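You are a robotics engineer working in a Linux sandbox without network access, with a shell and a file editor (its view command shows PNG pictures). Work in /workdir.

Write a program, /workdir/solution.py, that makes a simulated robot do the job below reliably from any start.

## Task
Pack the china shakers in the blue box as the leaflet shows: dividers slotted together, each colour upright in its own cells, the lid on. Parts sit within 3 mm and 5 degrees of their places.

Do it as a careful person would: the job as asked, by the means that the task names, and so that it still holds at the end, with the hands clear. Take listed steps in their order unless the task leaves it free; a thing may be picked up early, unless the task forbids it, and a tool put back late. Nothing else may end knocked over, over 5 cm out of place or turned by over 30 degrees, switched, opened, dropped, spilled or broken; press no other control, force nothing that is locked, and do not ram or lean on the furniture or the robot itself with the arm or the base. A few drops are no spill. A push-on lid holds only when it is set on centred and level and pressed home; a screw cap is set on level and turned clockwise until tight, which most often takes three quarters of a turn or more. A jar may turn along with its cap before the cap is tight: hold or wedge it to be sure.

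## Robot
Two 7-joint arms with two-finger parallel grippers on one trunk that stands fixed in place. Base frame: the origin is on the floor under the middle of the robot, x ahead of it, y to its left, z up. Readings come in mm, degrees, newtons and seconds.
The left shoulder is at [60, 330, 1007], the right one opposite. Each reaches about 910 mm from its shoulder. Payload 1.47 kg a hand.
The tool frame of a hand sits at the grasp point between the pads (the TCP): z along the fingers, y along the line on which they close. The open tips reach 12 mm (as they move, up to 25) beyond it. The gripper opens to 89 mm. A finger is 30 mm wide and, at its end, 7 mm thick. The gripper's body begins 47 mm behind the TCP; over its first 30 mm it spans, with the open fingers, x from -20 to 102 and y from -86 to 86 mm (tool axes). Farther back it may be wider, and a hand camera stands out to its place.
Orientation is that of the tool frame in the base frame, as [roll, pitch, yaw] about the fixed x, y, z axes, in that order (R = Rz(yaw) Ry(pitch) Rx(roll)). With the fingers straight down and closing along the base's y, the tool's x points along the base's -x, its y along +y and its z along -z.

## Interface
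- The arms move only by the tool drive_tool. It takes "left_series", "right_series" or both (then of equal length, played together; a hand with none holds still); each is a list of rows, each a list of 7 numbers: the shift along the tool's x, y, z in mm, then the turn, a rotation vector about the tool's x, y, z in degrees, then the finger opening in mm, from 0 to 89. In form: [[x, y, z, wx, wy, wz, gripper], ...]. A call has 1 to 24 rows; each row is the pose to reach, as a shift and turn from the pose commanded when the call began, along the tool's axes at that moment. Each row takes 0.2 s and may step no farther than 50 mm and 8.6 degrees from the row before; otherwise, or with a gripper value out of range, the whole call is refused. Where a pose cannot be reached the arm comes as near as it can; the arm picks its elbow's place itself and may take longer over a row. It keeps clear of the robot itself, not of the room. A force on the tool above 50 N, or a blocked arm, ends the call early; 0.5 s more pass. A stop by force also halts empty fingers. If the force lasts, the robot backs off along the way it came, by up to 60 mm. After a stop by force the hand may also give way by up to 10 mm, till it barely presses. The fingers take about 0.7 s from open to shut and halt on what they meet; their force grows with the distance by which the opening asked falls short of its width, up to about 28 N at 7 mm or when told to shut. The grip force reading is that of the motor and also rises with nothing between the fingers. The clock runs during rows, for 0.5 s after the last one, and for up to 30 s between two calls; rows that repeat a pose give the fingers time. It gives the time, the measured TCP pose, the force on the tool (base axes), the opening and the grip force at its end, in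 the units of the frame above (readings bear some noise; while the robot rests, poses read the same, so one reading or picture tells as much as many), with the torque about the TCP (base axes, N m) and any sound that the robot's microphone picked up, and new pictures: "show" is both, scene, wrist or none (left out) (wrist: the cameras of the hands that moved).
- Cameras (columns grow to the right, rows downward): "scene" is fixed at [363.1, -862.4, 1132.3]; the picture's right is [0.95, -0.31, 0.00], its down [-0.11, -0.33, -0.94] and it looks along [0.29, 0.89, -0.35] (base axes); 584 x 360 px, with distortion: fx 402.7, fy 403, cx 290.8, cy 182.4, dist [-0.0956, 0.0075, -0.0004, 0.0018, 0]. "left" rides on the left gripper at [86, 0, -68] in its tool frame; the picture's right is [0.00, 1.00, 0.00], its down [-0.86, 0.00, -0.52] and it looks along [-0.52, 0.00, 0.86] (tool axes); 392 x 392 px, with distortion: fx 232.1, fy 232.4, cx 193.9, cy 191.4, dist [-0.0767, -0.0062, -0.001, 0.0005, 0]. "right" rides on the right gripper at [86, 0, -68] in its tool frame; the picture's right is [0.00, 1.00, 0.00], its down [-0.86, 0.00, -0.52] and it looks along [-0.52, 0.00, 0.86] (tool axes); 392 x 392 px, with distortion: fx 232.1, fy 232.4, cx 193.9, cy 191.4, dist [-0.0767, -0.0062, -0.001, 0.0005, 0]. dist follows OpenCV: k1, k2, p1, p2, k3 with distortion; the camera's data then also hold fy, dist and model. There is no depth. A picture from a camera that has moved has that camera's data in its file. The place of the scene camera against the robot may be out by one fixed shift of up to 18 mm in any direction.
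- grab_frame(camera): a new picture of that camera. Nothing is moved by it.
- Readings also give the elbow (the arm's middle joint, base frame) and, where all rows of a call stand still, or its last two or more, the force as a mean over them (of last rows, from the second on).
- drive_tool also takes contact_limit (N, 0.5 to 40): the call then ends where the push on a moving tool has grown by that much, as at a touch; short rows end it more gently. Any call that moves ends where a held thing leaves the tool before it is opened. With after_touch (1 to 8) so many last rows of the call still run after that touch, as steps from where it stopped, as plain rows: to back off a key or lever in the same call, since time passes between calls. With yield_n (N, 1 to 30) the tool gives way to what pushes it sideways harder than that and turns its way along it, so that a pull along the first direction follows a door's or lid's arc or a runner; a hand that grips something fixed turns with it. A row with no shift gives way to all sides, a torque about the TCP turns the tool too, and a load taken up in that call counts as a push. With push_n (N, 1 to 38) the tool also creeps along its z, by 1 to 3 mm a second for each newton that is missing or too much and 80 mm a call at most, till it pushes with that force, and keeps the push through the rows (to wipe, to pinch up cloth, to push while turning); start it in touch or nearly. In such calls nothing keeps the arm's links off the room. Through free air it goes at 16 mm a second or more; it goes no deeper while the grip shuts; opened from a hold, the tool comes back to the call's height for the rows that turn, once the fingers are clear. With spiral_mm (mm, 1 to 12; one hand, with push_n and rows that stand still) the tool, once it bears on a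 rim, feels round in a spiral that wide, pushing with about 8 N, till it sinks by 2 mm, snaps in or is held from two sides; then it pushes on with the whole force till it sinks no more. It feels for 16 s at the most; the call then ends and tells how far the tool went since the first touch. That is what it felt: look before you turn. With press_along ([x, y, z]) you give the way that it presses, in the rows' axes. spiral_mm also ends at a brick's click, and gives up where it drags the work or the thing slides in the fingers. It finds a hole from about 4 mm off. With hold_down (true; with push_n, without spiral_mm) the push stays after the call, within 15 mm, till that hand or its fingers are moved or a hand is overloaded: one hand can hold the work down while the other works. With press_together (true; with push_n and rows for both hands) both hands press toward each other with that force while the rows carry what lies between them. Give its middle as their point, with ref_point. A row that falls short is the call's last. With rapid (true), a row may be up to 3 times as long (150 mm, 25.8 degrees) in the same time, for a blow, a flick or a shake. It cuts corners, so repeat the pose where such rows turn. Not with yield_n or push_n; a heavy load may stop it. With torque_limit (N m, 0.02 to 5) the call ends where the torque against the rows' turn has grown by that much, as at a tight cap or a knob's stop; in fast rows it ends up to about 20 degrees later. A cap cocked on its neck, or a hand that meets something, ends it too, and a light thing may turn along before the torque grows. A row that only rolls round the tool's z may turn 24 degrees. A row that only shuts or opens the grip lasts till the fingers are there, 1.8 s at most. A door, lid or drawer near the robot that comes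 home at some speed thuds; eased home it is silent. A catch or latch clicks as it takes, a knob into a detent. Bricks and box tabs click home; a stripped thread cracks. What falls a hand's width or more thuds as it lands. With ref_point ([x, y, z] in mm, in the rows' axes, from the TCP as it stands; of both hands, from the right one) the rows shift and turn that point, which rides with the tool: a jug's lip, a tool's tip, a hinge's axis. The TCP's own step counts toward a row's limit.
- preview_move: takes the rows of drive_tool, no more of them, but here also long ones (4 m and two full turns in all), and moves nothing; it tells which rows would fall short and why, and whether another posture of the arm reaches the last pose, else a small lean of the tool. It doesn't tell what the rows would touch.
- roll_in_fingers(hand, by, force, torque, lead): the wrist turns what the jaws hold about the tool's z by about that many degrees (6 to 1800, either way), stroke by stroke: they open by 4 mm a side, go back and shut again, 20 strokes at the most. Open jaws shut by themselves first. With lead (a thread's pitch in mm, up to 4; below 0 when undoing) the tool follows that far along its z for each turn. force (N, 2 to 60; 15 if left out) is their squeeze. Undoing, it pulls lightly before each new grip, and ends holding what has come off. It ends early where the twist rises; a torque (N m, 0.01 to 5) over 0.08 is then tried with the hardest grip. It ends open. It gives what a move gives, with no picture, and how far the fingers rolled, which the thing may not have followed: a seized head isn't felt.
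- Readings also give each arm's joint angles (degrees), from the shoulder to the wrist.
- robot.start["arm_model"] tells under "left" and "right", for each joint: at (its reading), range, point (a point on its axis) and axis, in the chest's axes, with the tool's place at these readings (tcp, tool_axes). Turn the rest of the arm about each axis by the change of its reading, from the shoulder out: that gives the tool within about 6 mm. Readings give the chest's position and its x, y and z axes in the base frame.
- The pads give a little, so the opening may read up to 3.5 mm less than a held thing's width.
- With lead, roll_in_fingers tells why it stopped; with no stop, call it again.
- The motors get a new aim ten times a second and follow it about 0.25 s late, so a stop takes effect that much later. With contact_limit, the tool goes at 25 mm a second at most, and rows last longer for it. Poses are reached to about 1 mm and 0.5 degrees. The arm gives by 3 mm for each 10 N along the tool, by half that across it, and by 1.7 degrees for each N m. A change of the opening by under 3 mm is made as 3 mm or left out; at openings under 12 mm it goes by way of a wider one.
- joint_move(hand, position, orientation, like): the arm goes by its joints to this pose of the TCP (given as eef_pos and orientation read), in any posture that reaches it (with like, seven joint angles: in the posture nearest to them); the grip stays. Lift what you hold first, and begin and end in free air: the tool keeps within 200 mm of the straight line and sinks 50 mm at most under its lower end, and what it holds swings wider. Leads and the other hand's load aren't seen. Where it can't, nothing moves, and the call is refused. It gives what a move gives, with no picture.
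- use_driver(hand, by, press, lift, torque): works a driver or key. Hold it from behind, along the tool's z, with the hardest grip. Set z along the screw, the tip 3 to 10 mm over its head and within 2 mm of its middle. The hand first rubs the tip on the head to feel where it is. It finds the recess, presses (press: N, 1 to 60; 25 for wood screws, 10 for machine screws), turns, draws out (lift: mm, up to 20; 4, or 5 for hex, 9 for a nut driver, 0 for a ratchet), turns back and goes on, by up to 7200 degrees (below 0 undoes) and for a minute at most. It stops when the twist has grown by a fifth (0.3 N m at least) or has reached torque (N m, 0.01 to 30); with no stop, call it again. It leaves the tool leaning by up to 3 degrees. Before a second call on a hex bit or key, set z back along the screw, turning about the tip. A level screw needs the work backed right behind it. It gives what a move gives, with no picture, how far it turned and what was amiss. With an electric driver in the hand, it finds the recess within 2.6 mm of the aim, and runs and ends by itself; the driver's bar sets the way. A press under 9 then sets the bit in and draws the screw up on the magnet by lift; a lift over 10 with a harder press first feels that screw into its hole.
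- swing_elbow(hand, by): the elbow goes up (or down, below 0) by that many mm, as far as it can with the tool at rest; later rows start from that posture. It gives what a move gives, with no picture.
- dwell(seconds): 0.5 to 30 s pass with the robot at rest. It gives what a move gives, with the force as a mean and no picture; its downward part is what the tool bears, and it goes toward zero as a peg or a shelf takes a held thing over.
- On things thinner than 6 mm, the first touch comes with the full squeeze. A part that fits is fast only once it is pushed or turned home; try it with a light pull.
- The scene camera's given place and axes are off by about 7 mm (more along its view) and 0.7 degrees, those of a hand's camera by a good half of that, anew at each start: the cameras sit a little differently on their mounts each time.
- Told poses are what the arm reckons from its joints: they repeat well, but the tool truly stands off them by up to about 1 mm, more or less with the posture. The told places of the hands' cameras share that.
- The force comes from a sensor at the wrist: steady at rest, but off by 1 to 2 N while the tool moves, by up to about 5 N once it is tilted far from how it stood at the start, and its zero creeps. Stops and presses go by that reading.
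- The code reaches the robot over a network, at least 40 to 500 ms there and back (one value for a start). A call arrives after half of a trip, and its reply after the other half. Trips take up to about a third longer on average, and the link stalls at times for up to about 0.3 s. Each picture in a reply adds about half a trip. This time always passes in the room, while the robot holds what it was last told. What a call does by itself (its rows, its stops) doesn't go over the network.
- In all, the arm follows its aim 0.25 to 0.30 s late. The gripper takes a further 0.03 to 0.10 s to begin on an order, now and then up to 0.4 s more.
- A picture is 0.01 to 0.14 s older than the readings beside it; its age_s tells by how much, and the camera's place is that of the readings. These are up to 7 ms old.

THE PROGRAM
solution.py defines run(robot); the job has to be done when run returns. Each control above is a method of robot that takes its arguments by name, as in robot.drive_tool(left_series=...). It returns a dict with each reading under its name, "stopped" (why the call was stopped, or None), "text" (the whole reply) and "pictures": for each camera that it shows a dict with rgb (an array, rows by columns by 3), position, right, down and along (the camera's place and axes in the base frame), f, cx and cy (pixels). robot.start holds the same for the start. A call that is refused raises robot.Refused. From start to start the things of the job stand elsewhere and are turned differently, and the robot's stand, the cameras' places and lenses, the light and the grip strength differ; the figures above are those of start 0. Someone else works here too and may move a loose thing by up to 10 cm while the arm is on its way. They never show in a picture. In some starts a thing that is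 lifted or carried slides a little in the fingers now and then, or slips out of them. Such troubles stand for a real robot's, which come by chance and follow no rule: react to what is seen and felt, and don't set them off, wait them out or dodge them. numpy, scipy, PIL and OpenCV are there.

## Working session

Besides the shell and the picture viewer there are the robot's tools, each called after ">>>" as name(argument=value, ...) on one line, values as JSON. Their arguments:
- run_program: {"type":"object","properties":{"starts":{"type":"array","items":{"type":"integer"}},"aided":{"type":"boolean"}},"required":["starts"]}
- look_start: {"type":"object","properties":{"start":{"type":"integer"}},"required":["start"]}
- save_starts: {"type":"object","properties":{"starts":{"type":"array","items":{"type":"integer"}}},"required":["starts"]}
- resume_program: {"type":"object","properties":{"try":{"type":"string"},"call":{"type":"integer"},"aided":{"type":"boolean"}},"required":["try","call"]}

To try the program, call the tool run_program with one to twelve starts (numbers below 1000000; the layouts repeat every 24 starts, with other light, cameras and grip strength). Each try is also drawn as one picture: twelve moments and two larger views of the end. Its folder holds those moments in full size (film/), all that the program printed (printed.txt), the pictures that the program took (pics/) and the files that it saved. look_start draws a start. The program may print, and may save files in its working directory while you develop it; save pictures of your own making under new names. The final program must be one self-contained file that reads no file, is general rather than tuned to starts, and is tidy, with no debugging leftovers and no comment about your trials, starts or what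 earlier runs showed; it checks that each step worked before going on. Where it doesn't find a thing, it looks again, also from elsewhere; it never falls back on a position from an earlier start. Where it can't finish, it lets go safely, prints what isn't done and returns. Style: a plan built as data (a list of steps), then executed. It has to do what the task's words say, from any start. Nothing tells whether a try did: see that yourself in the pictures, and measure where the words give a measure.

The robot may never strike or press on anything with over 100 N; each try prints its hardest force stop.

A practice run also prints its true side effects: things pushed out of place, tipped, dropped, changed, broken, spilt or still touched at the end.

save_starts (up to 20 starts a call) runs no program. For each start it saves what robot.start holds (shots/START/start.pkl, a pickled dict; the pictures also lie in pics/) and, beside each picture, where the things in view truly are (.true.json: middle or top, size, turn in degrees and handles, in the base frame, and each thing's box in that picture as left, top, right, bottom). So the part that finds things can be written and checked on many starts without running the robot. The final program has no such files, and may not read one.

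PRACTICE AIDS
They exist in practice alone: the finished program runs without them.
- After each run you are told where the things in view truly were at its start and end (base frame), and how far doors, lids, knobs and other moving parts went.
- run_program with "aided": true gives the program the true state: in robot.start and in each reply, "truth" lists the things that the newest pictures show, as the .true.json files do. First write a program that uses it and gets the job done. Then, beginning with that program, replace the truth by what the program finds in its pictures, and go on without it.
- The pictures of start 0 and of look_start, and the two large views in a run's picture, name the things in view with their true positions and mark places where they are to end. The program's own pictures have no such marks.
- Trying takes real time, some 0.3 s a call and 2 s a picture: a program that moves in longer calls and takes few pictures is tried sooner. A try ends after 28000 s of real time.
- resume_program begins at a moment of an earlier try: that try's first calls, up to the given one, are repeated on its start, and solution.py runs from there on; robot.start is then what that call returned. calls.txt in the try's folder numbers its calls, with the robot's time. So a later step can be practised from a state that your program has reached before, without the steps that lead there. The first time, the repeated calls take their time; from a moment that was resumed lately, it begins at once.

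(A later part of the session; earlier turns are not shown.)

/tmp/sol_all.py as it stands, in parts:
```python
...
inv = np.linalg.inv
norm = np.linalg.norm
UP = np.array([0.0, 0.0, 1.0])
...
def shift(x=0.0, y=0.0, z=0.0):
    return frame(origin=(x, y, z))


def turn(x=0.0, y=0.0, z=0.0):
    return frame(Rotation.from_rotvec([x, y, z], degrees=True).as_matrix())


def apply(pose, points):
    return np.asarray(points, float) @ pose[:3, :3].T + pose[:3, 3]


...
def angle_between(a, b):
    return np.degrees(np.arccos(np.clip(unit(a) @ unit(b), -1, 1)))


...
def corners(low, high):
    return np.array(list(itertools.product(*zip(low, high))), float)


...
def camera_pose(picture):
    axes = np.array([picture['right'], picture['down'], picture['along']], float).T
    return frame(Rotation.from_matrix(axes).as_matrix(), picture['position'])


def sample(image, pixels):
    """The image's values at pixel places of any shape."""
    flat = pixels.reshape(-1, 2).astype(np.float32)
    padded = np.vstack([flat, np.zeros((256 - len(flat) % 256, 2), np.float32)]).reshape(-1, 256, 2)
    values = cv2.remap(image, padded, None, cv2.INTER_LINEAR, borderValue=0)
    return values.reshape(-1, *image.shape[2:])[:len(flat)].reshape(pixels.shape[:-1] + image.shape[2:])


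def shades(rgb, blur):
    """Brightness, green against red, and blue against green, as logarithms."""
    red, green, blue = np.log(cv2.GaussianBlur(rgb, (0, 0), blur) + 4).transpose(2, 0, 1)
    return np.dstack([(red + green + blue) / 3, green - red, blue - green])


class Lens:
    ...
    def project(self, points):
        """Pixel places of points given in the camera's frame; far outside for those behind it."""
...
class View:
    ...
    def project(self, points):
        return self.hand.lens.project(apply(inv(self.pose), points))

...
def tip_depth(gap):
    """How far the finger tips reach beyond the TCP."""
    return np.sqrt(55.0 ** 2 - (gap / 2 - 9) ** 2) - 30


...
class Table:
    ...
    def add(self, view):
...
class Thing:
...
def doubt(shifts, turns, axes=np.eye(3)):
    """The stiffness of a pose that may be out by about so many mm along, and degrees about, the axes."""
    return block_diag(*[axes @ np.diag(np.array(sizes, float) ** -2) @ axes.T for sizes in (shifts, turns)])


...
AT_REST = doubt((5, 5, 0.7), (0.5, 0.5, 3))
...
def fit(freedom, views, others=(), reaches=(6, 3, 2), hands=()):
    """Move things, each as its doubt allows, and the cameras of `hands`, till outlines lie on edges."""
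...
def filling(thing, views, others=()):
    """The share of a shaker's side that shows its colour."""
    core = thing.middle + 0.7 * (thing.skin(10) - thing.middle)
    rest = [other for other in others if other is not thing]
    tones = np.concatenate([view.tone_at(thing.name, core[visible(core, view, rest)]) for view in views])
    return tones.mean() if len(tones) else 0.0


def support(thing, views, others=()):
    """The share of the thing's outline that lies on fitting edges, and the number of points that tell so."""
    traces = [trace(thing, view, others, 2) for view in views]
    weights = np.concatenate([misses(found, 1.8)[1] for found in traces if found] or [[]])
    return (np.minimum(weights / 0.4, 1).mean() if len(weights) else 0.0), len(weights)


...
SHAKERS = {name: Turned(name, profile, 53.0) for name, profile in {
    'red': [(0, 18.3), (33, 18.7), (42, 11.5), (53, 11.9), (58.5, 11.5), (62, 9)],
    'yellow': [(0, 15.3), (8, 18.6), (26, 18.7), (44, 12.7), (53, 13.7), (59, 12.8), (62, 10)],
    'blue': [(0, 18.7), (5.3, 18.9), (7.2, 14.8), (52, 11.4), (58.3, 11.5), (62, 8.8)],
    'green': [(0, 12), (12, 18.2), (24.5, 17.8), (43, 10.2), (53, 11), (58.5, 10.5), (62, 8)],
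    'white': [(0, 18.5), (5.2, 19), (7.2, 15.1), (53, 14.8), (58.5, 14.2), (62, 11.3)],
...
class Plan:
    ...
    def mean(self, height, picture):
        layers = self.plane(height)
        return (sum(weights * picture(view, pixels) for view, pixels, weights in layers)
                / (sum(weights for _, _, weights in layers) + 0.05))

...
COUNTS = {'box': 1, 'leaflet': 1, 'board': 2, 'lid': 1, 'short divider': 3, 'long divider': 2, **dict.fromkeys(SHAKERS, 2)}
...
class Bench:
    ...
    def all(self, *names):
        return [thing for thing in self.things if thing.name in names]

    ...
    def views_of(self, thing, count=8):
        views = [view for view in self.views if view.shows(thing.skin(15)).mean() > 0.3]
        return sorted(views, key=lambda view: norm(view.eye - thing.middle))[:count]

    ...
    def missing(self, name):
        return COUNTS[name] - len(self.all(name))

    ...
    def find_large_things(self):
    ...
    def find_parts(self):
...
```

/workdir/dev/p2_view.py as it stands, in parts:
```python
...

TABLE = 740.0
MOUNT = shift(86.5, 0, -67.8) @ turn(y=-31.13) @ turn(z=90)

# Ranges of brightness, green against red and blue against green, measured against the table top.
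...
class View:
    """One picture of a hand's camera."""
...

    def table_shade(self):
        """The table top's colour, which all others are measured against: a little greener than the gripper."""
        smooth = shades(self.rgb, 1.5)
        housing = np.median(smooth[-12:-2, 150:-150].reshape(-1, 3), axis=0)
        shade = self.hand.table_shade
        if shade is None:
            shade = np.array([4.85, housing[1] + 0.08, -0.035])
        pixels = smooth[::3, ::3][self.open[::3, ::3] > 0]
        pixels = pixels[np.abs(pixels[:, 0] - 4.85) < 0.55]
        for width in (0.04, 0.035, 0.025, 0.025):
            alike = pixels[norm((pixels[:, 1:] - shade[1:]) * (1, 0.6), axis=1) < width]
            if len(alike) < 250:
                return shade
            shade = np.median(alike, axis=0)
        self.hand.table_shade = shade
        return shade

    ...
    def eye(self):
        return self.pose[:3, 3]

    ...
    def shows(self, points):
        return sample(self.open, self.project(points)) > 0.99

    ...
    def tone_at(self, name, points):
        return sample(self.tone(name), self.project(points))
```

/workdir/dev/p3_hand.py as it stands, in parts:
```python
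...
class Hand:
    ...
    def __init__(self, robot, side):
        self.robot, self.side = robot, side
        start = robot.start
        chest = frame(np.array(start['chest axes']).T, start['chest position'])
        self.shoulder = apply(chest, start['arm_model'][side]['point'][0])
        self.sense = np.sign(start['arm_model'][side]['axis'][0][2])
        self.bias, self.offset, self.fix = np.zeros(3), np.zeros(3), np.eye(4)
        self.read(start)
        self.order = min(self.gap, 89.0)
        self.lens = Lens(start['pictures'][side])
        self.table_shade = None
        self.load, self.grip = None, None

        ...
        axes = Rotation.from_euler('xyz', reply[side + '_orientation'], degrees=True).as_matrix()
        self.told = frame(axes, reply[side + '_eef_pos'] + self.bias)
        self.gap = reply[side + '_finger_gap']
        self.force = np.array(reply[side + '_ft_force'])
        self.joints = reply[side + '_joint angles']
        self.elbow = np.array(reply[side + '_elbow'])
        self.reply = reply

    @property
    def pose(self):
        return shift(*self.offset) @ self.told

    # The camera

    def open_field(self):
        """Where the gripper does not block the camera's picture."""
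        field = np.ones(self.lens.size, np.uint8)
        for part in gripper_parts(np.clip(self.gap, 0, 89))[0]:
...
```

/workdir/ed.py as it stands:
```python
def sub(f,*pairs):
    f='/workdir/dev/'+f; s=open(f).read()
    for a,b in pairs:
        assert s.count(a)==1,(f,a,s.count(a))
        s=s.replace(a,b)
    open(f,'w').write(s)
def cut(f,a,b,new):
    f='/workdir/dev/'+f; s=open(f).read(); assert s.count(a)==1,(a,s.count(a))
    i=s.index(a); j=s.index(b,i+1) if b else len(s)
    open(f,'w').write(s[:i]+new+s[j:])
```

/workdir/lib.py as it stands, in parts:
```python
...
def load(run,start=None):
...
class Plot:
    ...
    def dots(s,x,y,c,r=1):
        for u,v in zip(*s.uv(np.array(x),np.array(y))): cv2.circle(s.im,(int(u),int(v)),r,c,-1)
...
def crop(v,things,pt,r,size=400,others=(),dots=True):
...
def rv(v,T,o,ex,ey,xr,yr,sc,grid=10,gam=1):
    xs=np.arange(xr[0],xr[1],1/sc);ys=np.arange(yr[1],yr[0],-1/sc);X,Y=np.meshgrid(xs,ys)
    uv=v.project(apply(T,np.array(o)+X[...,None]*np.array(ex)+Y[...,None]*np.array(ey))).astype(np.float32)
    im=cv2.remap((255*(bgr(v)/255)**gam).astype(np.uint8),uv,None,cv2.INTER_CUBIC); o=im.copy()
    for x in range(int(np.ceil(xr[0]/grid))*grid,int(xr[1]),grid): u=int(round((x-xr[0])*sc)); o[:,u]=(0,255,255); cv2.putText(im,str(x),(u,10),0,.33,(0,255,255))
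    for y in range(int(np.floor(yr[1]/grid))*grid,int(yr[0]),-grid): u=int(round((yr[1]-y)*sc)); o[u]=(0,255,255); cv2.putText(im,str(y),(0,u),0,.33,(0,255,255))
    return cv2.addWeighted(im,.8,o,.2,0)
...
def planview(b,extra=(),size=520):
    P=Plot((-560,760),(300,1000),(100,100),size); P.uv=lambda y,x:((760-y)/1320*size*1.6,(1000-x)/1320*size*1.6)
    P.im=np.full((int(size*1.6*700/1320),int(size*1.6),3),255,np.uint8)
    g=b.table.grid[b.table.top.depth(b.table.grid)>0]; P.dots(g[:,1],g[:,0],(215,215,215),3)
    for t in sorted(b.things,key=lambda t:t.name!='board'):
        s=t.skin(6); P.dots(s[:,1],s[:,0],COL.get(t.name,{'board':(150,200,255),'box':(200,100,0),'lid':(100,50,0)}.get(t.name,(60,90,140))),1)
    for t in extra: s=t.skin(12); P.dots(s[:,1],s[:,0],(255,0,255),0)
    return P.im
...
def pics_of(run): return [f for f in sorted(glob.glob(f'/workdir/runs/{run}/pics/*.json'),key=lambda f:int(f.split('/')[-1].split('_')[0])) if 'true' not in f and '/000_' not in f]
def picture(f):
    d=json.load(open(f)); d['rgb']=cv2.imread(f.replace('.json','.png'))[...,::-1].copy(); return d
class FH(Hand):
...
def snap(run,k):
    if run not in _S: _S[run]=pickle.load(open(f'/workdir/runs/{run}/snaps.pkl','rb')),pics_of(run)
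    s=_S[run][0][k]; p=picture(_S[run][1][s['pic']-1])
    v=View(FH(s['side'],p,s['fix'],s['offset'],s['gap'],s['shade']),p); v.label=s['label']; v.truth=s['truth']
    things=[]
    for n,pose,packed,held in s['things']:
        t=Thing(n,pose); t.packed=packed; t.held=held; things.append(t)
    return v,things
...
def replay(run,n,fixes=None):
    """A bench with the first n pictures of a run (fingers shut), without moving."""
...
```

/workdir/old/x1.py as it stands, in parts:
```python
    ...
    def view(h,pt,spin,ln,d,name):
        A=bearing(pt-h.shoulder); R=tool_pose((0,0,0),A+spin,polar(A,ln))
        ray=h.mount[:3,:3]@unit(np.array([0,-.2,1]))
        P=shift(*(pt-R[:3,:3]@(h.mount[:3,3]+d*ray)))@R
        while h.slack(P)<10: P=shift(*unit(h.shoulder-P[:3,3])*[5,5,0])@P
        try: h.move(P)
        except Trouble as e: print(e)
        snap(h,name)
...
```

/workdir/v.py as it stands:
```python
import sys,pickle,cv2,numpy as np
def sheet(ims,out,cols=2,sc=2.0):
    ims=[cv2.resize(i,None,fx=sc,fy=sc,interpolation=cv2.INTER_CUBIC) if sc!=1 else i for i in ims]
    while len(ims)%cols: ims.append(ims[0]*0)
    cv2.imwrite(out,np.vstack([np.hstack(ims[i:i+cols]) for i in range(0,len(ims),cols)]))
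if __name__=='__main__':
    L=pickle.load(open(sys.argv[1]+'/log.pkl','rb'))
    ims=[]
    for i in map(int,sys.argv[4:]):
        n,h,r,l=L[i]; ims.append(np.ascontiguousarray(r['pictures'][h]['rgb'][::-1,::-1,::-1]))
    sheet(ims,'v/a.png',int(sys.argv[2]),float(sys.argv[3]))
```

View /workdir/v/a.png

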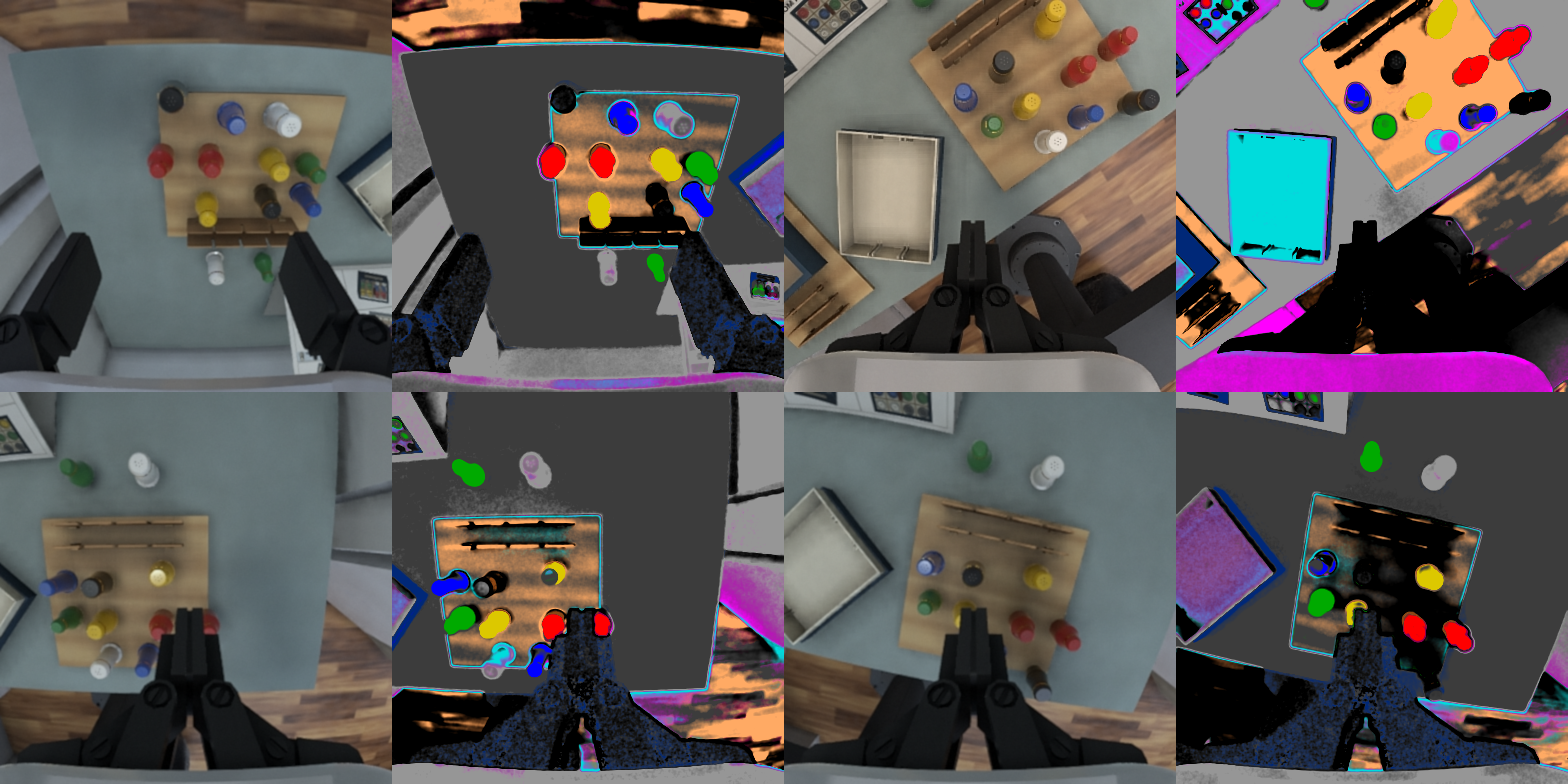

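```bash
cd /workdir && export OMP_NUM_THREADS=1 OPENBLAS_NUM_THREADS=1; cat > t.py <<'EOF'
from lib import *
import os
fs=sorted(glob.glob('shots/*/pics/000_left.json')+glob.glob('shots/*/pics/000_right.json')+glob.glob('runs/01[023]*/pics/000_left.json')+glob.glob('runs/01[023]*/pics/000_right.json'))
rows=[]
for f in fs:
    p=picture(f); sm=shades(p['rgb'].astype(np.float32),1.5); L=Lens(p); C=camera_pose(p)
    x,y=np.meshgrid(np.arange(520,900,5.),np.arange(-380,600,5.)); P=np.stack([x,y,0*x+740],-1).reshape(-1,3)
    uv=L.project(apply(inv(C),P)); ok=(uv>5).all(1)&(uv[:,0]<387)&(uv[:,1]<340); px=sample(sm,uv[ok])
    hous=np.median(sm[-12:-2,150:-150].reshape(-1,3),0)
    px=px[(px[:,0]>4.1)&(px[:,1]>hous[1]+.03)&(px[:,1]<hous[1]+.3)]
    if len(px)<50: print(f,'few'); continue
    m=np.median(px,0)
    for _ in range(4): m=np.median(px[norm(px[:,1:]-m[1:],axis=1)<.03],0)
    rows.append(np.r_[m,hous,m-hous,len(px)])
rows=np.array(rows); np.set_printoptions(precision=3)
print(len(rows))
for q in (0,2,10,50,90,98,100): print(q,np.percentile(rows,q,axis=0))
P=Plot((-.15,.3),(-.25,.2),(.05,.05),600); P.dots(rows[:,1],rows[:,2],(0,160,0),3); P.dots(rows[:,4],rows[:,5],(0,0,0),2)
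for r in rows: cv2.line(P.im,tuple(map(int,P.uv(r[1],r[2]))),tuple(map(int,P.uv(r[4],r[5]))),(180,180,180),1)
cv2.imwrite('v/a.png',P.im)
EOF
python3 t.py
```

```text
90
0 [  4.483  -0.007  -0.116   4.703  -0.101  -0.138  -0.761   0.037  -0.082 257.   ]
2 [  4.604  -0.002  -0.111   4.709  -0.096  -0.112  -0.592   0.042  -0.079 328.94 ]
10 [  4.756   0.021  -0.087   4.865  -0.06   -0.09   -0.395   0.051  -0.075 608.1  ]
50 [   4.91     0.057   -0.056    5.128   -0.018   -0.036   -0.196    0.079   -0.021 3785.   ]
90 [   5.053    0.1     -0.017    5.306    0.022    0.043   -0.015    0.114    0.014 5063.5  ]
98 [   5.114    0.129    0.013    5.376    0.059    0.067    0.124    0.125    0.035 5554.88 ]
100 [   5.266    0.136    0.014    5.383    0.074    0.077    0.14     0.142    0.055 5936.   ]
```

View /workdir/v/a.png

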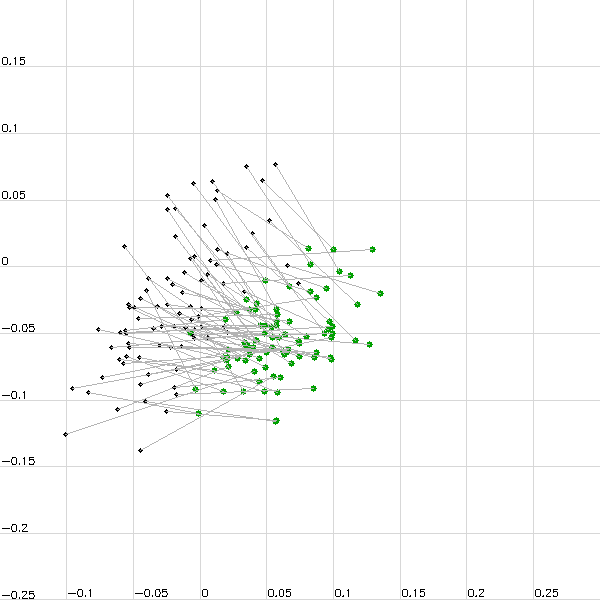

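```bash
cd /workdir && export OMP_NUM_THREADS=1 OPENBLAS_NUM_THREADS=1; cat > t.py <<'EOF'
from lib import *
np.set_printoptions(precision=3)
def est(p):
    sm=shades(p['rgb'].astype(np.float32),1.5); L=Lens(p); C=camera_pose(p)
    x,y=np.meshgrid(np.arange(520,900,5.),np.arange(-380,600,5.)); P=np.stack([x,y,0*x+740],-1).reshape(-1,3)
    uv=L.project(apply(inv(C),P)); ok=(uv>5).all(1)&(uv[:,0]<387)&(uv[:,1]<340); px=sample(sm,uv[ok])
    hous=np.median(sm[-12:-2,150:-150].reshape(-1,3),0)
    px=px[(px[:,0]>4.1)&(px[:,1]>hous[1]+.03)&(px[:,1]<hous[1]+.3)]
    m=np.median(px,0) if len(px) else np.zeros(3)
    for _ in range(4): 
        if len(px): m=np.median(px[norm(px[:,1:]-m[1:],axis=1)<.03],0)
    return m,hous,len(px)
for s in ('left','right'):
  for r in ('013_start55','013_start69'): print(r,s,*est(picture(f'runs/{r}/pics/000_{s}.json')))
for f in pics_of('013_start55')[:60:3]:
    if 'right' in f: print(*est(picture(f)))
EOF
python3 t.py 2>&1 | grep -v Warn
```

```text
013_start55 left [ 4.877  0.042 -0.056] [ 4.969 -0.018  0.023] 4343
013_start69 left [ 4.95   0.056 -0.116] [ 5.127 -0.041 -0.101] 5126
013_start55 right [4.758 0.129 0.013] [4.71  0.008 0.004] 2735
013_start69 right [ 4.789  0.057 -0.115] [ 5.097 -0.025 -0.109] 3996
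[4.716 0.127 0.013] [4.619 0.077 0.038] 2219
[4.777 0.132 0.022] [4.709 0.047 0.061] 1907
[4.775 0.13  0.027] [4.696 0.073 0.062] 357
[4.805 0.13  0.018] [4.59  0.031 0.04 ] 2235
[4.772 0.126 0.011] [4.748 0.055 0.02 ] 2464
[4.767 0.129 0.028] [4.57  0.058 0.052] 526
[4.783 0.13  0.028] [4.723 0.061 0.061] 301
[4.751 0.126 0.016] [4.622 0.073 0.036] 1072
[4.627 0.129 0.023] [ 4.683  0.033 -0.009] 662
[4.667 0.123 0.006] [4.692 0.051 0.01 ] 980
[4.697 0.122 0.006] [4.722 0.058 0.012] 1155
[4.685 0.124 0.009] [4.494 0.06  0.016] 1705
[4.724 0.123 0.01 ] [ 4.58   0.058 -0.   ] 1236
[4.643 0.126 0.011] [ 4.44   0.025 -0.019] 1320
[4.676 0.129 0.014] [ 4.4    0.048 -0.018] 989
```

```bash
cd /workdir && export OMP_NUM_THREADS=1 OPENBLAS_NUM_THREADS=1; cat > t.py <<'EOF'
from ed import *
cut('p2_view.py','    def table_shade(self):','    @property\n    def pose','''    def table_shade(self):
        """The table top's colour, which all others are measured against: the greenest of the greys."""
        pixels = shades(self.rgb, 1.5)[::3, ::3][self.open[::3, ::3] > 0]
        pixels = pixels[(np.abs(pixels - GREY) < (0.65, 0.14, 0.14)).all(1)]
        alike = pixels[np.argsort(-pixels[:, 1])[:600]]
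        for width in (0.035, 0.03, 0.025, 0.025, 0.025):
            if len(alike) > 250:
                alike = pixels[norm((pixels - np.median(alike, axis=0))[:, 1:] * (1, 0.6), axis=1) < width]
        if len(alike) > 250 and np.median(alike[:, 1]) > self.hand.table_shade[1] - 0.03:
            self.hand.table_shade = np.median(alike, axis=0)
        return self.hand.table_shade

''')
sub('p2_view.py',("TABLE = 740.0\n","TABLE = 740.0\nGREY = np.array([4.85, 0.06, -0.05])\n"))
sub('p3_hand.py',("self.table_shade = None","self.table_shade = GREY - (0, 0.07, 0)"))
EOF
python3 t.py; cat > t.py <<'EOF'
from lib import *
np.set_printoptions(precision=3)
for r in sorted(glob.glob('runs/01[23]*')):
    r=r[5:]
    for s in ('left','right'):
        fs=[f'runs/{r}/pics/000_{s}.json']+[f for f in pics_of(r) if s in f]
        p=picture(fs[0]); h=FH(s,p,np.eye(4),np.zeros(3),89.,GREY-(0,.07,0)); o=[]
        for f in fs[:70]:
            View(h,picture(f)); h.gap=20; o.append(h.table_shade)
        o=np.array(o); print(r,s[0],len(o),o[0],o.min(0),o.max(0))
EOF
python3 t.py
```

```text
012_start48 l 26 [ 5.049  0.099 -0.045] [ 4.953  0.094 -0.05 ] [ 5.083  0.103 -0.043]
012_start48 r 30 [ 5.033  0.074 -0.058] [ 4.802  0.073 -0.067] [ 5.144  0.078 -0.057]
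012_start49 l 61 [ 5.042  0.084 -0.024] [ 4.801  0.082 -0.033] [ 5.042  0.101 -0.02 ]
012_start49 r 56 [ 5.069  0.046 -0.049] [ 4.922  0.046 -0.054] [ 5.158  0.068 -0.043]
012_start52 l 47 [ 5.108  0.019 -0.071] [ 4.849 -0.017 -0.114] [ 5.155  0.027 -0.062]
012_start52 r 35 [ 4.894  0.037 -0.061] [ 4.848  0.03  -0.062] [ 5.166  0.057 -0.049]
012_start55 l 1 [ 4.886  0.044 -0.049] [ 4.886  0.044 -0.049] [ 4.886  0.044 -0.049]
012_start55 r 1 [4.739 0.134 0.024] [4.739 0.134 0.024] [4.739 0.134 0.024]
013_start49 l 70 [ 5.042  0.084 -0.024] [ 4.772  0.084 -0.033] [ 5.057  0.1   -0.017]
013_start49 r 63 [ 5.069  0.046 -0.049] [ 4.852  0.04  -0.06 ] [ 5.168  0.063 -0.041]
013_start50 l 19 [ 4.923  0.025 -0.059] [ 4.662  0.021 -0.065] [ 4.971  0.03  -0.057]
013_start50 r 3 [ 5.02   0.009 -0.078] [ 4.838  0.009 -0.087] [ 5.02   0.014 -0.078]
013_start52 l 51 [ 5.108  0.019 -0.071] [ 4.361 -0.024 -0.115] [5.181 0.087 0.079]
013_start52 r 47 [ 4.894  0.037 -0.061] [ 4.863  0.03  -0.062] [ 5.146  0.055 -0.048]
013_start53 l 55 [ 5.187 -0.003 -0.109] [ 4.651 -0.018 -0.143] [ 5.187  0.001 -0.109]
013_start53 r 51 [ 4.921  0.095 -0.066] [ 4.648  0.088 -0.078] [ 4.925  0.108 -0.066]
013_start55 l 70 [ 4.885  0.044 -0.049] [ 4.655  0.03  -0.066] [ 4.906  0.046 -0.044]
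013_start55 r 70 [4.739 0.134 0.024] [4.571 0.12  0.001] [4.909 0.151 0.042]
013_start69 l 1 [ 4.968  0.054 -0.113] [ 4.968  0.054 -0.113] [ 4.968  0.054 -0.113]
013_start69 r 1 [ 4.816  0.056 -0.117] [ 4.816  0.056 -0.117] [ 4.816  0.056 -0.117]
```

```bash
cd /workdir && export OMP_NUM_THREADS=1 OPENBLAS_NUM_THREADS=1; cat > t2.py <<'EOF'
from ed import *
cut('p2_view.py','    def table_shade(self):','    @property\n    def pose','''    def table_shade(self):
        """The table top's colour, which all others are measured against: the greenest grey in a wide view."""
        pixels = shades(self.rgb, 1.5)[::3, ::3][self.open[::3, ::3] > 0]
        pixels = pixels[(np.abs(pixels - GREY) < (0.6, 0.14, 0.13)).all(1)]
        known, wide = self.hand.table_shade, self.told[2, 3] > TABLE + 280 and len(pixels) > 600
        shade = np.median(pixels[np.argsort(-pixels[:, 1])[:600]], axis=0) if wide else known
        for width in (0.03, 0.025, 0.025, 0.025):
            alike = pixels[norm((pixels - shade)[:, 1:] * (1, 0.6), axis=1) < width]
            if len(alike) < 250:
                return known
            shade = np.median(alike, axis=0)
        if shade[1] < known[1] - 0.025:
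            return known
        if wide:
            self.hand.table_shade = shade
        return shade

''')
EOF
python3 t2.py; sed -i 's/View(h,picture(f)); h.gap=20; o.append(h.table_shade)/v=View(h,picture(f)); h.gap=20; o.append(v.table_shade())/' t.py; python3 t.py
cat > t2.py <<'EOF'
from lib import *
np.set_printoptions(precision=3)
o=[]
for f in sorted(glob.glob('shots/*/pics/000_[lr]*t.json')+glob.glob('runs/010*/pics/000_[lr]*t.json')):
    p=picture(f); h=FH('x',p,np.eye(4),np.zeros(3),89.,GREY-(0,.07,0)); v=View(h,p)
    x,y=np.meshgrid(np.arange(520,900,10.),np.arange(-380,600,10.)); P=np.stack([x,y,0*x+740],-1).reshape(-1,3); P=P[v.shows(P)]
    o.append((round(float(v.tone_at('table',P).mean()),2),len(P),round(v.told[2,3]),f,h.table_shade))
for x in sorted(o,key=lambda x:x[0])[:8]: print(*x)
print(min(x[2] for x in o))
EOF
python3 t2.py
```

```text
012_start48 l 26 [ 5.049  0.099 -0.045] [ 4.953  0.094 -0.05 ] [ 5.084  0.103 -0.043]
012_start48 r 30 [ 5.033  0.074 -0.058] [ 4.807  0.073 -0.067] [ 5.144  0.078 -0.057]
012_start49 l 61 [ 5.042  0.084 -0.024] [ 4.801  0.082 -0.033] [ 5.042  0.101 -0.02 ]
012_start49 r 56 [ 5.069  0.046 -0.049] [ 4.922  0.046 -0.054] [ 5.158  0.068 -0.043]
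012_start52 l 47 [ 5.108  0.019 -0.071] [ 4.856 -0.014 -0.111] [ 5.155  0.027 -0.062]
012_start52 r 35 [ 4.894  0.037 -0.061] [ 4.848  0.03  -0.062] [ 5.166  0.057 -0.049]
012_start55 l 1 [ 4.886  0.044 -0.049] [ 4.886  0.044 -0.049] [ 4.886  0.044 -0.049]
012_start55 r 1 [4.739 0.134 0.024] [4.739 0.134 0.024] [4.739 0.134 0.024]
013_start49 l 70 [ 5.042  0.084 -0.024] [ 4.772  0.084 -0.033] [ 5.057  0.1   -0.017]
013_start49 r 63 [ 5.069  0.046 -0.049] [ 4.853  0.04  -0.06 ] [ 5.168  0.063 -0.041]
013_start50 l 19 [ 4.923  0.025 -0.059] [ 4.663  0.021 -0.065] [ 4.971  0.03  -0.057]
013_start50 r 3 [ 5.02   0.009 -0.078] [ 4.838  0.009 -0.087] [ 5.02   0.014 -0.078]
013_start52 l 51 [ 5.108  0.019 -0.071] [ 4.961 -0.01  -0.086] [ 5.181  0.022 -0.063]
013_start52 r 47 [ 4.894  0.037 -0.061] [ 4.863  0.03  -0.062] [ 5.146  0.055 -0.048]
013_start53 l 55 [ 5.187 -0.003 -0.109] [ 4.651 -0.018 -0.142] [ 5.187  0.001 -0.109]
013_start53 r 51 [ 4.921  0.095 -0.066] [ 4.673  0.088 -0.078] [ 4.925  0.108 -0.066]
013_start55 l 70 [ 4.885  0.044 -0.049] [ 4.655  0.03  -0.066] [ 4.906  0.046 -0.044]
013_start55 r 70 [4.739 0.134 0.024] [4.579 0.12  0.001] [4.909 0.151 0.042]
013_start69 l 1 [ 4.968  0.054 -0.113] [ 4.968  0.054 -0.113] [ 4.968  0.054 -0.113]
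013_start69 r 1 [ 4.816  0.056 -0.117] [ 4.816  0.056 -0.117] [ 4.816  0.056 -0.117]
0.14 324 1078 shots/22/pics/000_right.json [ 4.729  0.125 -0.024]
0.16 638 1155 shots/13/pics/000_right.json [ 4.803  0.063 -0.028]
0.16 434 1098 shots/3/pics/000_right.json [4.695 0.11  0.016]
0.17 484 1119 shots/1/pics/000_right.json [ 4.591 -0.001 -0.092]
0.18 562 1133 runs/010_start28/pics/000_right.json [ 4.782  0.07  -0.064]
0.18 305 1074 shots/18/pics/000_right.json [ 4.94   0.031 -0.031]
0.19 281 1060 shots/14/pics/000_right.json [ 4.928  0.049 -0.019]
0.19 635 1156 shots/4/pics/000_right.json [ 5.     0.144 -0.015]
1053
```

```bash
cd /workdir && export OMP_NUM_THREADS=1 OPENBLAS_NUM_THREADS=1; cat > t.py <<'EOF'
from lib import *
b=replay('013_start55',26,[[-0.2,-0.2,1.8,1.8,-1.3,-10.1,-0.2,0.4,0.],[0.2,0.3,2.3,1.3,1.6,6.,-0.1,0.4,0.2]])
b.find_large_things(); b.find_parts()
print({n:b.missing(n) for n in COUNTS if b.missing(n)})
for x in b.things: print(x.name,x.middle,round(x.tilt),np.round(support(x,b.views_of(x),b.things),2),round(filling(x,b.views_of(x),b.things),2) if x.name in SHAKERS else '')
cv2.imwrite('v/a.png',planview(b))
EOF
python3 t.py; cut -c1-200 runs/013_start49/dbg.txt | tail -75
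```

```text
{}
box [657.78  70.61 763.17] 0 [   0.94 2328.  ] 
leaflet [1049.89   91.17  840.31] 60 [  1. 197.] 
board [ 680.22 -221.03  744.94] 0 [  0.92 616.  ] 
board [661.79 364.64 744.47] 0 [  0.91 392.  ] 
lid [708.62 368.1  782.12] 0 [   0.85 1803.  ] 
long divider [ 797.85 -220.94  768.31] 0 [  0.83 732.  ] 
long divider [ 764.9  -220.88  767.74] 0 [  0.8 804. ] 
short divider [602.05 362.38 769.36] 0 [   0.84 1255.  ] 
short divider [572.15 360.44 769.02] 0 [   0.84 1101.  ] 
short divider [542.91 359.02 765.91] 0 [  0.79 781.  ] 
white [ 579.93 -188.21  780.42] 0 [  0.92 699.  ] 0.93
black [ 708.24 -187.77  777.54] 0 [  0.95 523.  ] 0.88
black [ 551.01 -332.1   778.54] 0 [  0.93 646.  ] 0.96
white [ 872.65 -261.5   771.77] 0 [  0.9 771. ] 0.88
red [ 641.09 -281.29  778.09] 0 [  0.93 488.  ] 0.99
green [ 650.02 -130.96  778.2 ] 0 [  0.92 675.  ] 1.0
green [ 873.69 -162.09  769.9 ] 0 [  0.91 681.  ] 1.0
blue [ 707.93 -121.4   780.2 ] 0 [  0.86 696.  ] 0.82
yellow [ 723.18 -284.06  778.69] 0 [  0.85 610.  ] 0.91
blue [ 580.06 -254.34  779.53] 0 [  0.83 576.  ] 0.83
red [ 641.23 -354.2   778.46] 0 [  0.84 628.  ] 0.94
yellow [ 644.06 -187.77  779.42] 0 [  0.86 723.  ] 0.99
#67 sight short divider [-0.3 -0.3 -0.] 0.3 0.98 94 true[1.6 -0.6 0.2] t0 y-0.2
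PLACED short divider [0.5 -0.1 -0.] [0.1 0.1 -0.3] 0.2 324.6
clasp left red [560.1 -93.2 778.3] 0 lean [4.2 -4.3] spin -5 cost 14.2
#68 sight red [2.8 -2.7 -0.1] 0.1 0.85 70 true[2.1 -0.2 0.7] t0
#69 sight red [-0.1 0.6 0.1] 0.1 0.77 77 true[2.2 -0.8 0.7] t0
#70 sight red [0.2 0.6 0.1] 0.1 0.64 76 true[1.9 -1.5 0.5] t0
shut 23.6 23.8 [0.1 -0.6 -0.5] [0.2 -0. -0.1] F [0.5 0.4 0.9] J [40. 41. -0. 84. 1. 48. -6.]
lifted 23.6 [0.3 0.5 -0.1]
#71 grip red [-0.6 0. 0.3] [0. 1.1 0.] 0.55 59 true[2.6 -0.8 0.8] t0
insert red (0, 0) lean [4.1 -2.4] spin -6 slack 4
#72 grip red [0.2 -0. 0.2] [0. -2.5 -0.] 0.35 56 true[3.2 -1.4 0.6] t1
#73 measure_box [-0.5 -0.9 0.8 -0.1] 0.97 232 true[2.9 0.7 -0.5] t0 y-0.4
#74 grip red [0.8 0.1 0.1] [0. -1.8 0.] 0.34 56 true[3.7 -1. 1.] t1
#75 measure_box [0.3 0.2 -0.5 0.1] 0.97 214 true[2.6 0.5 -0.1] t0 y-0.4
miss [-0.5 -0.3 0.3] [0.2 0.2 0.1]
ease row 8 (left hand): the force on th [-0.3 0.1 8.4] 0.1 F [-0.2 -0.1 0.9] gap 23.6
lowered -0.64
#76 measure_box [0.1 0.3 -0. -0.] 0.98 215 true[2.5 0.2 -0.] t0 y-0.4
#77 sight red [1.7 0.3 -0.1] 0.1 0.61 77 true[2.6 -1.3 0.4] t0
PLACED red [0.6 0.6 -0.1] [0.1 0.3 0.1] 0.4 352.8
clasp right red [651.1 -301.2 776.5] 0 lean [6. -0.1] spin -3 cost 14.1
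#78 sight red [5.7 -1.4 -0.3] 0.3 0.86 67 true[2.2 -0.4 2.8] t0
#79 sight red [-1.3 0.1 -0.1] 0.0 0.79 73 true[3.6 -0.5 2.9] t0
#80 sight red [-0.6 -0.2 0.1] 0.0 0.59 72 true[4.2 -0.3 2.8] t0
shut 24.0 23.8 [-0.6 -0.1 -0.5] [0.2 -0.2 -0.1] F [0.5 -0.2 -0.3] J [18. 31. -18. 103. 13. 42. -5.]
lifted 24.0 [0.5 0. -1.3]
#81 grip red [0.5 -0. 0.1] [0. -1.3 0.] 0.32 55 true[4.8 0.1 2.2] t0
insert red (0, 0) lean [6. 0.] spin -30 slack 12
#82 grip red [-1.4 0. 0.2] [0. 3.4 -0.] 0.31 61 true[3.1 -0. 2.8] t0
#83 measure_box [0.5 0.2 0.4 -0.] 0.85 255 true[2. -0. -0.5] t0 y-0.4
#84 grip red [-1.7 0.1 0.2] [0.1 3.8 0.] 0.36 63 true[3.2 -0. 2.1] t1
#85 measure_box [0.2 -0.3 -0.2 -0.] 0.9 232 true[1.8 0.3 -0.3] t0 y-0.4
miss [3. -0.1 -0.3] [-0.3 -3.8 0.1]
#86 grip red [-0.5 -0. -0.] [0.1 0.5 0.] 0.38 62 true[3.3 -0.2 2.4] t4
#87 measure_box [0.1 0.1 -0.2 0.] 0.91 210 true[1.7 0.2 -0.1] t0 y-0.4
miss [-0.1 0.3 0.5] [0.2 -0.4 0.1]
ease row 10 (right hand): the force on [0.2 0.1 7.5] 0.2 F [0.5 0.2 -0.3] gap 24.0
lowered -1.45
#88 measure_box [0. 0. 0.2 0.] 0.92 207 true[1.6 0.2 -0.3] t0 y-0.4
#89 sight red [-0.5 0.5 0.1] 0.0 0.36 78 true[1.6 -0.8 -0.3] t0
TROUBLE the red is not to be seen in its place
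elbow 72 50 [29. -22. -40. 138. -30. 26. 122.] [19. -19. -30. 138. -21. 25. 115.] [4.1 -21.8 5.2] [1.1 0.2]
stock 22 13 {} 445.5
clasp right yellow [725.3 -277.8 778.2] 0 lean [0. -0.] spin -5 cost 15.3
#90 sight yellow [-0.5 -0. -0.1] 0.2 0.71 89 true[1.2 -0.2 0.9] t0
#91 sight yellow [0.6 -0.2 -0.1] 0.2 0.6 97 true[0.6 -0. 1.] t0
#92 sight yellow [-0.1 -0.1 0.2] 0.1 0.47 103 true[0.7 0.1 0.8] t0
shut 28.7 27.4 [-0.2 0.1 -0.7] [-0. -0. 0.2] F [0.1 0. -0.5] J [6. 48. -3. 70. 2. 61. 4.]
lifted 28.7 [0.3 0.3 -1.2]
#93 grip yellow [0.5 -0.1 -0.7] [0.2 -0.6 0.] 0.59 65 true[1. -0.1 -0.] t0
insert yellow (0, 0) lean [0.6 -0.3] spin -46 slack 37
#94 grip yellow [-0.4 0.1 -0.5] [0. 1.8 -0.] 0.39 68 true[0.4 0.4 -0.5] t1
#95 measure_box [-0.1 0.3 -0.1 -0.1] 0.98 209 true[2.4 0.1 -0.4] t0 y-0.3
#96 grip yellow [-0.6 -0. -0.6] [0. 1. 0.] 0.46 68 true[0. 0.5 -1.1] t1
#97 measure_box [0.2 -0.4 -0.2 -0.] 0.87 167 true[2.2 0.5 -0.2] t0 y-0.3
miss [0.4 -0.1 0.9] [0.2 -0.9 -0.2]
#98 grip yellow [0.2 0. -0.4] [0. -0. 0.] 0.46 68 true[-0.3 0.1 -2.] t2
#99 measure_box [-0. -0. 0. -0.] 0.86 163 true[2.2 0.5 -0.3] t0 y-0.3
miss [0.1 0.1 0.8] [-0.3 0. -0.2]
ease row 6 (right hand): the force on t [-0.1 0.4 11.7] 0.1 F [0. 0.4 -0.7] gap 28.7
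lowered 2.65
#100 measure_box [0.2 0.3 -0.2 -0.] 0.88 177 true[1.9 0.2 -0.1] t0 y-0.2
#101 sight yellow [-2.9 0. 0.2] 0.0 0.55 82 true[1.4 0.3 -0.2] t0
PLACED yellow [-2.8 -0.3 0.2] [-0.4 -0. -0.3] 1.2 499.4
clasp right yellow [623.6 20.7 775.2] 0 lean [-0.1 -0.3] spin -2 cost 14.3
#102 sight yellow [-0. 0.3 0.2] 0.0 0.49 79 true[1.4 0.1 -0.4] t0
#103 sight yellow [3.2 1.9 0.] 0.0 0.36 76 true[-1.8 -1.8 -0.4] t0
TROUBLE the yellow is no longer where it was
stock 22 14 {} 566.1
clasp right yellow [623.4 21.2 775.9] 0 lean [-0. 0.] spin -2 cost 14.3
#104 sight yellow [0.4 0.2 0.2] 0.1 0.5 78 true[1.2 -0.4 -1.] t0
#105 sight yellow [0.2 0.3 0.] 0.0 0.39 79 true[1. -0.7 -1.1] t0
TROUBLE the yellow is no longer where it was
stock 22 13 {} 648.5
cpu 109
```

```bash
cd /workdir && export OMP_NUM_THREADS=1 OPENBLAS_NUM_THREADS=1; grep calib runs/013_start49/dbg.txt; python3 -c "
from lib import *
P=pics_of('013_start49'); print(len(P))
for i,f in enumerate(P):
    d=json.load(open(f))
    if i>68 and d['position'][2]<1050: print(i,f.split('/')[-1][:-5],np.round(d['position']).astype(int),end=' | ')
"; ls runs/013_start49/pics | tail -4
```

```text
calib [10. 10. 10. 10. 10. 8.4] [-0.1 1.1 0.6 -2.1 -2.4 2.3 -0. 0. -0.3] [0.1 -1.1 -1.2 -0.8 -1.2 -6.4 0.5 -0. 0.2]
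131
69 226_left [786   7 943] | 70 233_left [787   8 944] | 71 236_right [ 728 -301  956] | 72 238_right [ 734 -302  924] | 73 240_right [ 733 -302  896] | 74 244_right [ 733 -302  981] | 75 246_right [752  35 980] | 76 249_right [752  36 943] | 77 251_right [758  35 938] | 78 257_right [758  35 938] | 92 295_right [ 812 -276  948] | 93 297_right [ 812 -277  917] | 94 299_right [ 812 -276  889] | 95 303_right [ 811 -276  972] | 96 305_right [710   1 971] | 97 307_right [711  -2 931] | 98 309_right [713  -1 928] | 99 316_right [713  -2 932] | 100 318_right [699  66 945] | 101 320_right [699  65 914] | 116 358_right [698  65 946] | 117 360_right [699  66 915] | 390_left.json
390_left.png
393_right.json
393_right.png
```

```bash
cd /workdir && export OMP_NUM_THREADS=1 OPENBLAS_NUM_THREADS=1; cat > t.py <<'EOF'
from lib import *
P=pics_of('013_start49'); x=[0.1,-1.1,-1.2,-0.8,-1.2,-6.4,0.5,-0,0.2]
def V(i,gap):
    p=picture(P[i]); h=FH('right',p,shift(*x[3:6])@turn(*x[6:]),np.array(x[:3]),gap,np.array([5.07,.046,-.049])); return View(h,p)
ims=[]
for i,gap,name,pos in ((73,38,'red',(654.6,-302.8,748)),(78,32,'red',None),(94,41,'yellow',(725.4,-278,748)),(96,28.7,'yellow','held'),(100,41,'yellow',(623.6,21,744)),(101,41,'yellow',(623.6,21,744))):
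    v=V(i,gap)
    if pos is None or pos=='held':
        T=v.tool; c=apply(T,(0,0,tip_depth(28)-8)); t=Thing(name,shift(*c-(0,0,56)) if pos else shift(c[0]+4,c[1],744))
    else: t=Thing(name,shift(*pos))
    fit({t:AT_REST if pos!='held' else doubt((3,3,2),(1,1,1))},[v],(),(8,4,2)); print(i,t.middle,support(t,[v]))
    ims.append(crop(v,[t],t.middle,45,500))
sheet(ims,'v/a.png',3,1)
EOF
python3 t.py
```

```text
73 [ 657.41 -302.91  778.85] (np.float64(0.45066650643128275), 89)
78 [674.07  33.39 775.22] (np.float64(0.3055263401061487), 95)
94 [ 726.04 -278.05  779.12] (np.float64(0.48956133631495946), 111)
96 [627.56  20.8  860.67] (np.float64(0.3467151142893976), 65)
100 [623.38  20.86 775.14] (np.float64(0.46063325062341604), 89)
101 [623.63  21.79 774.91] (np.float64(0.29310128874861485), 101)
```

View /workdir/v/a.png

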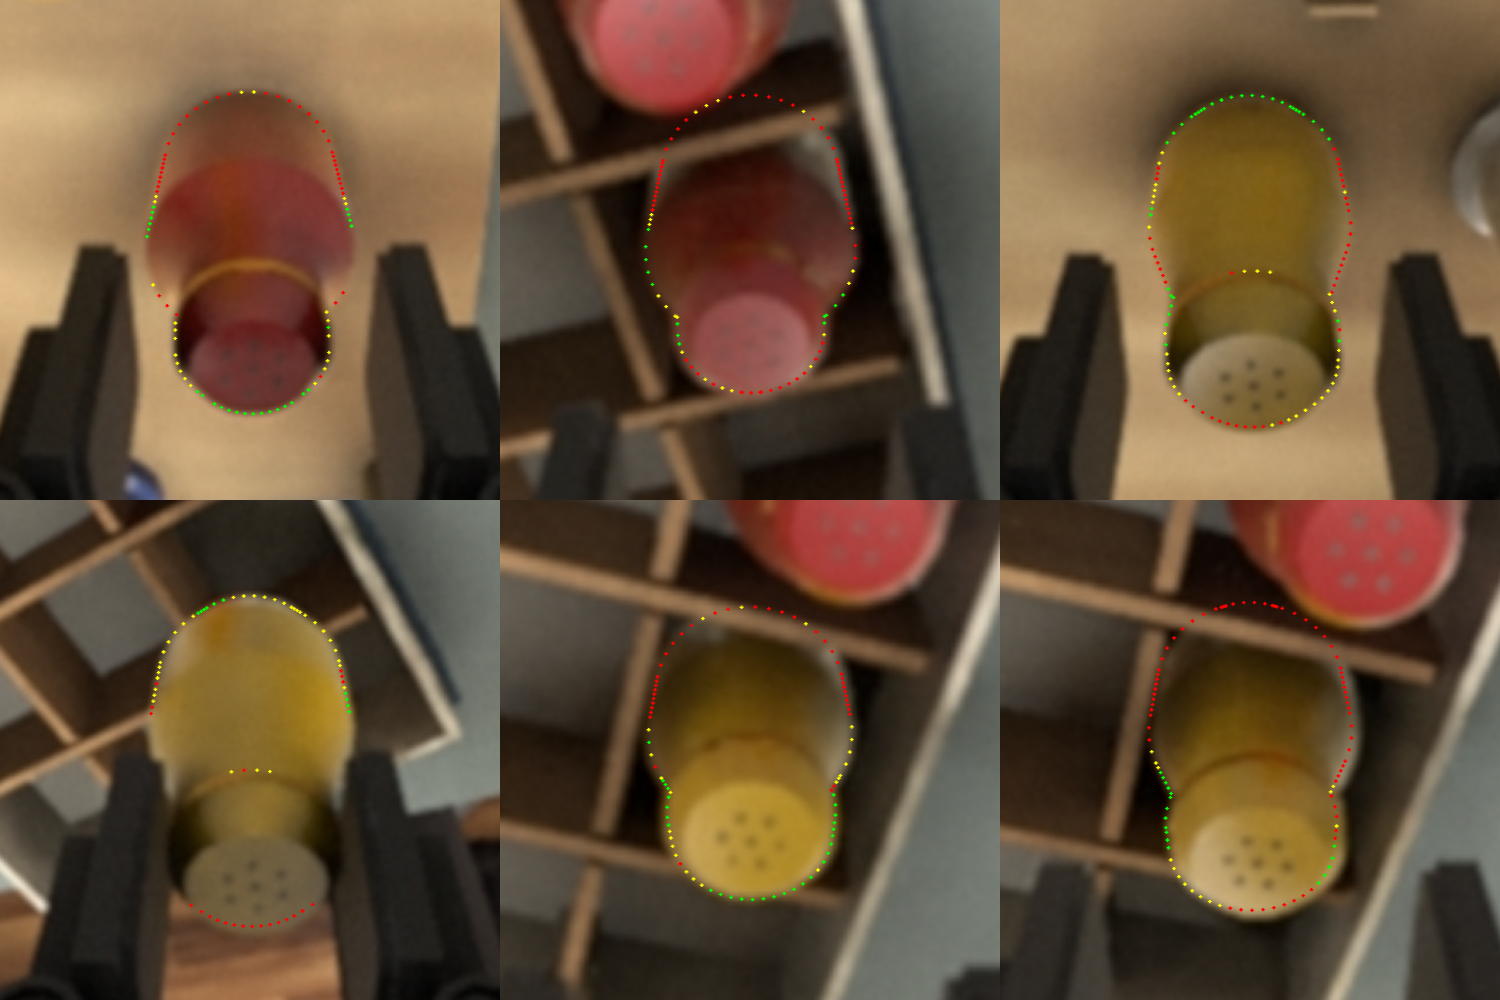

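```bash
cd /workdir && export OMP_NUM_THREADS=1 OPENBLAS_NUM_THREADS=1; cat > t.py <<'EOF'
from lib import *
import collections
best=collections.defaultdict(list)
for run in sorted(glob.glob('runs/012*')):
    run=run[5:]
    try: S=pickle.load(open(f'runs/{run}/snaps.pkl','rb'))
    except Exception as e: print(run,e); continue
    print(run,len(S)); seen=set()
    for k in range(len(S)):
        if S[k]['pic'] in seen: continue
        seen.add(S[k]['pic']); v,th=snap(run,k)
        for t in th:
            if t.name in SHAKERS and t.tilt<5:
                c=apply(t.pose,(0,0,62)); d=norm(c-v.eye)
                if v.shows(c+corners((-12,-12,0),(12,12,0))).all() and d<220 and angle_between(v.eye-c,UP)<50: best[t.name].append((d,run,k,t))
ims=[]
for n in SHAKERS:
    L=sorted(best[n],key=lambda x:x[0]); print(n,len(L),[round(x[0]) for x in L[:12]])
    for d,run,k,t in [L[i] for i in np.linspace(0,len(L)-1,8).astype(int)]:
        v,_=snap(run,k); a=rv(v,t.pose,(0,0,62),(1,0,0),(0,1,0),(-16,16),(-16,16),6,100); cv2.putText(a,f'{d:.0f}',(2,185),0,.5,(0,255,255)); ims.append(a)
sheet(ims,'v/a.png',8,1)
EOF
python3 t.py
```

```text
012_start48 31
012_start49 96
012_start52 40
012_start55 0
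red 0 []Traceback (most recent call last):
  File "/workdir/t.py", line 19, in <module>
    for d,run,k,t in [L[i] for i in np.linspace(0,len(L)-1,8).astype(int)]:
                      ~^^^
IndexError: list index out of range
```

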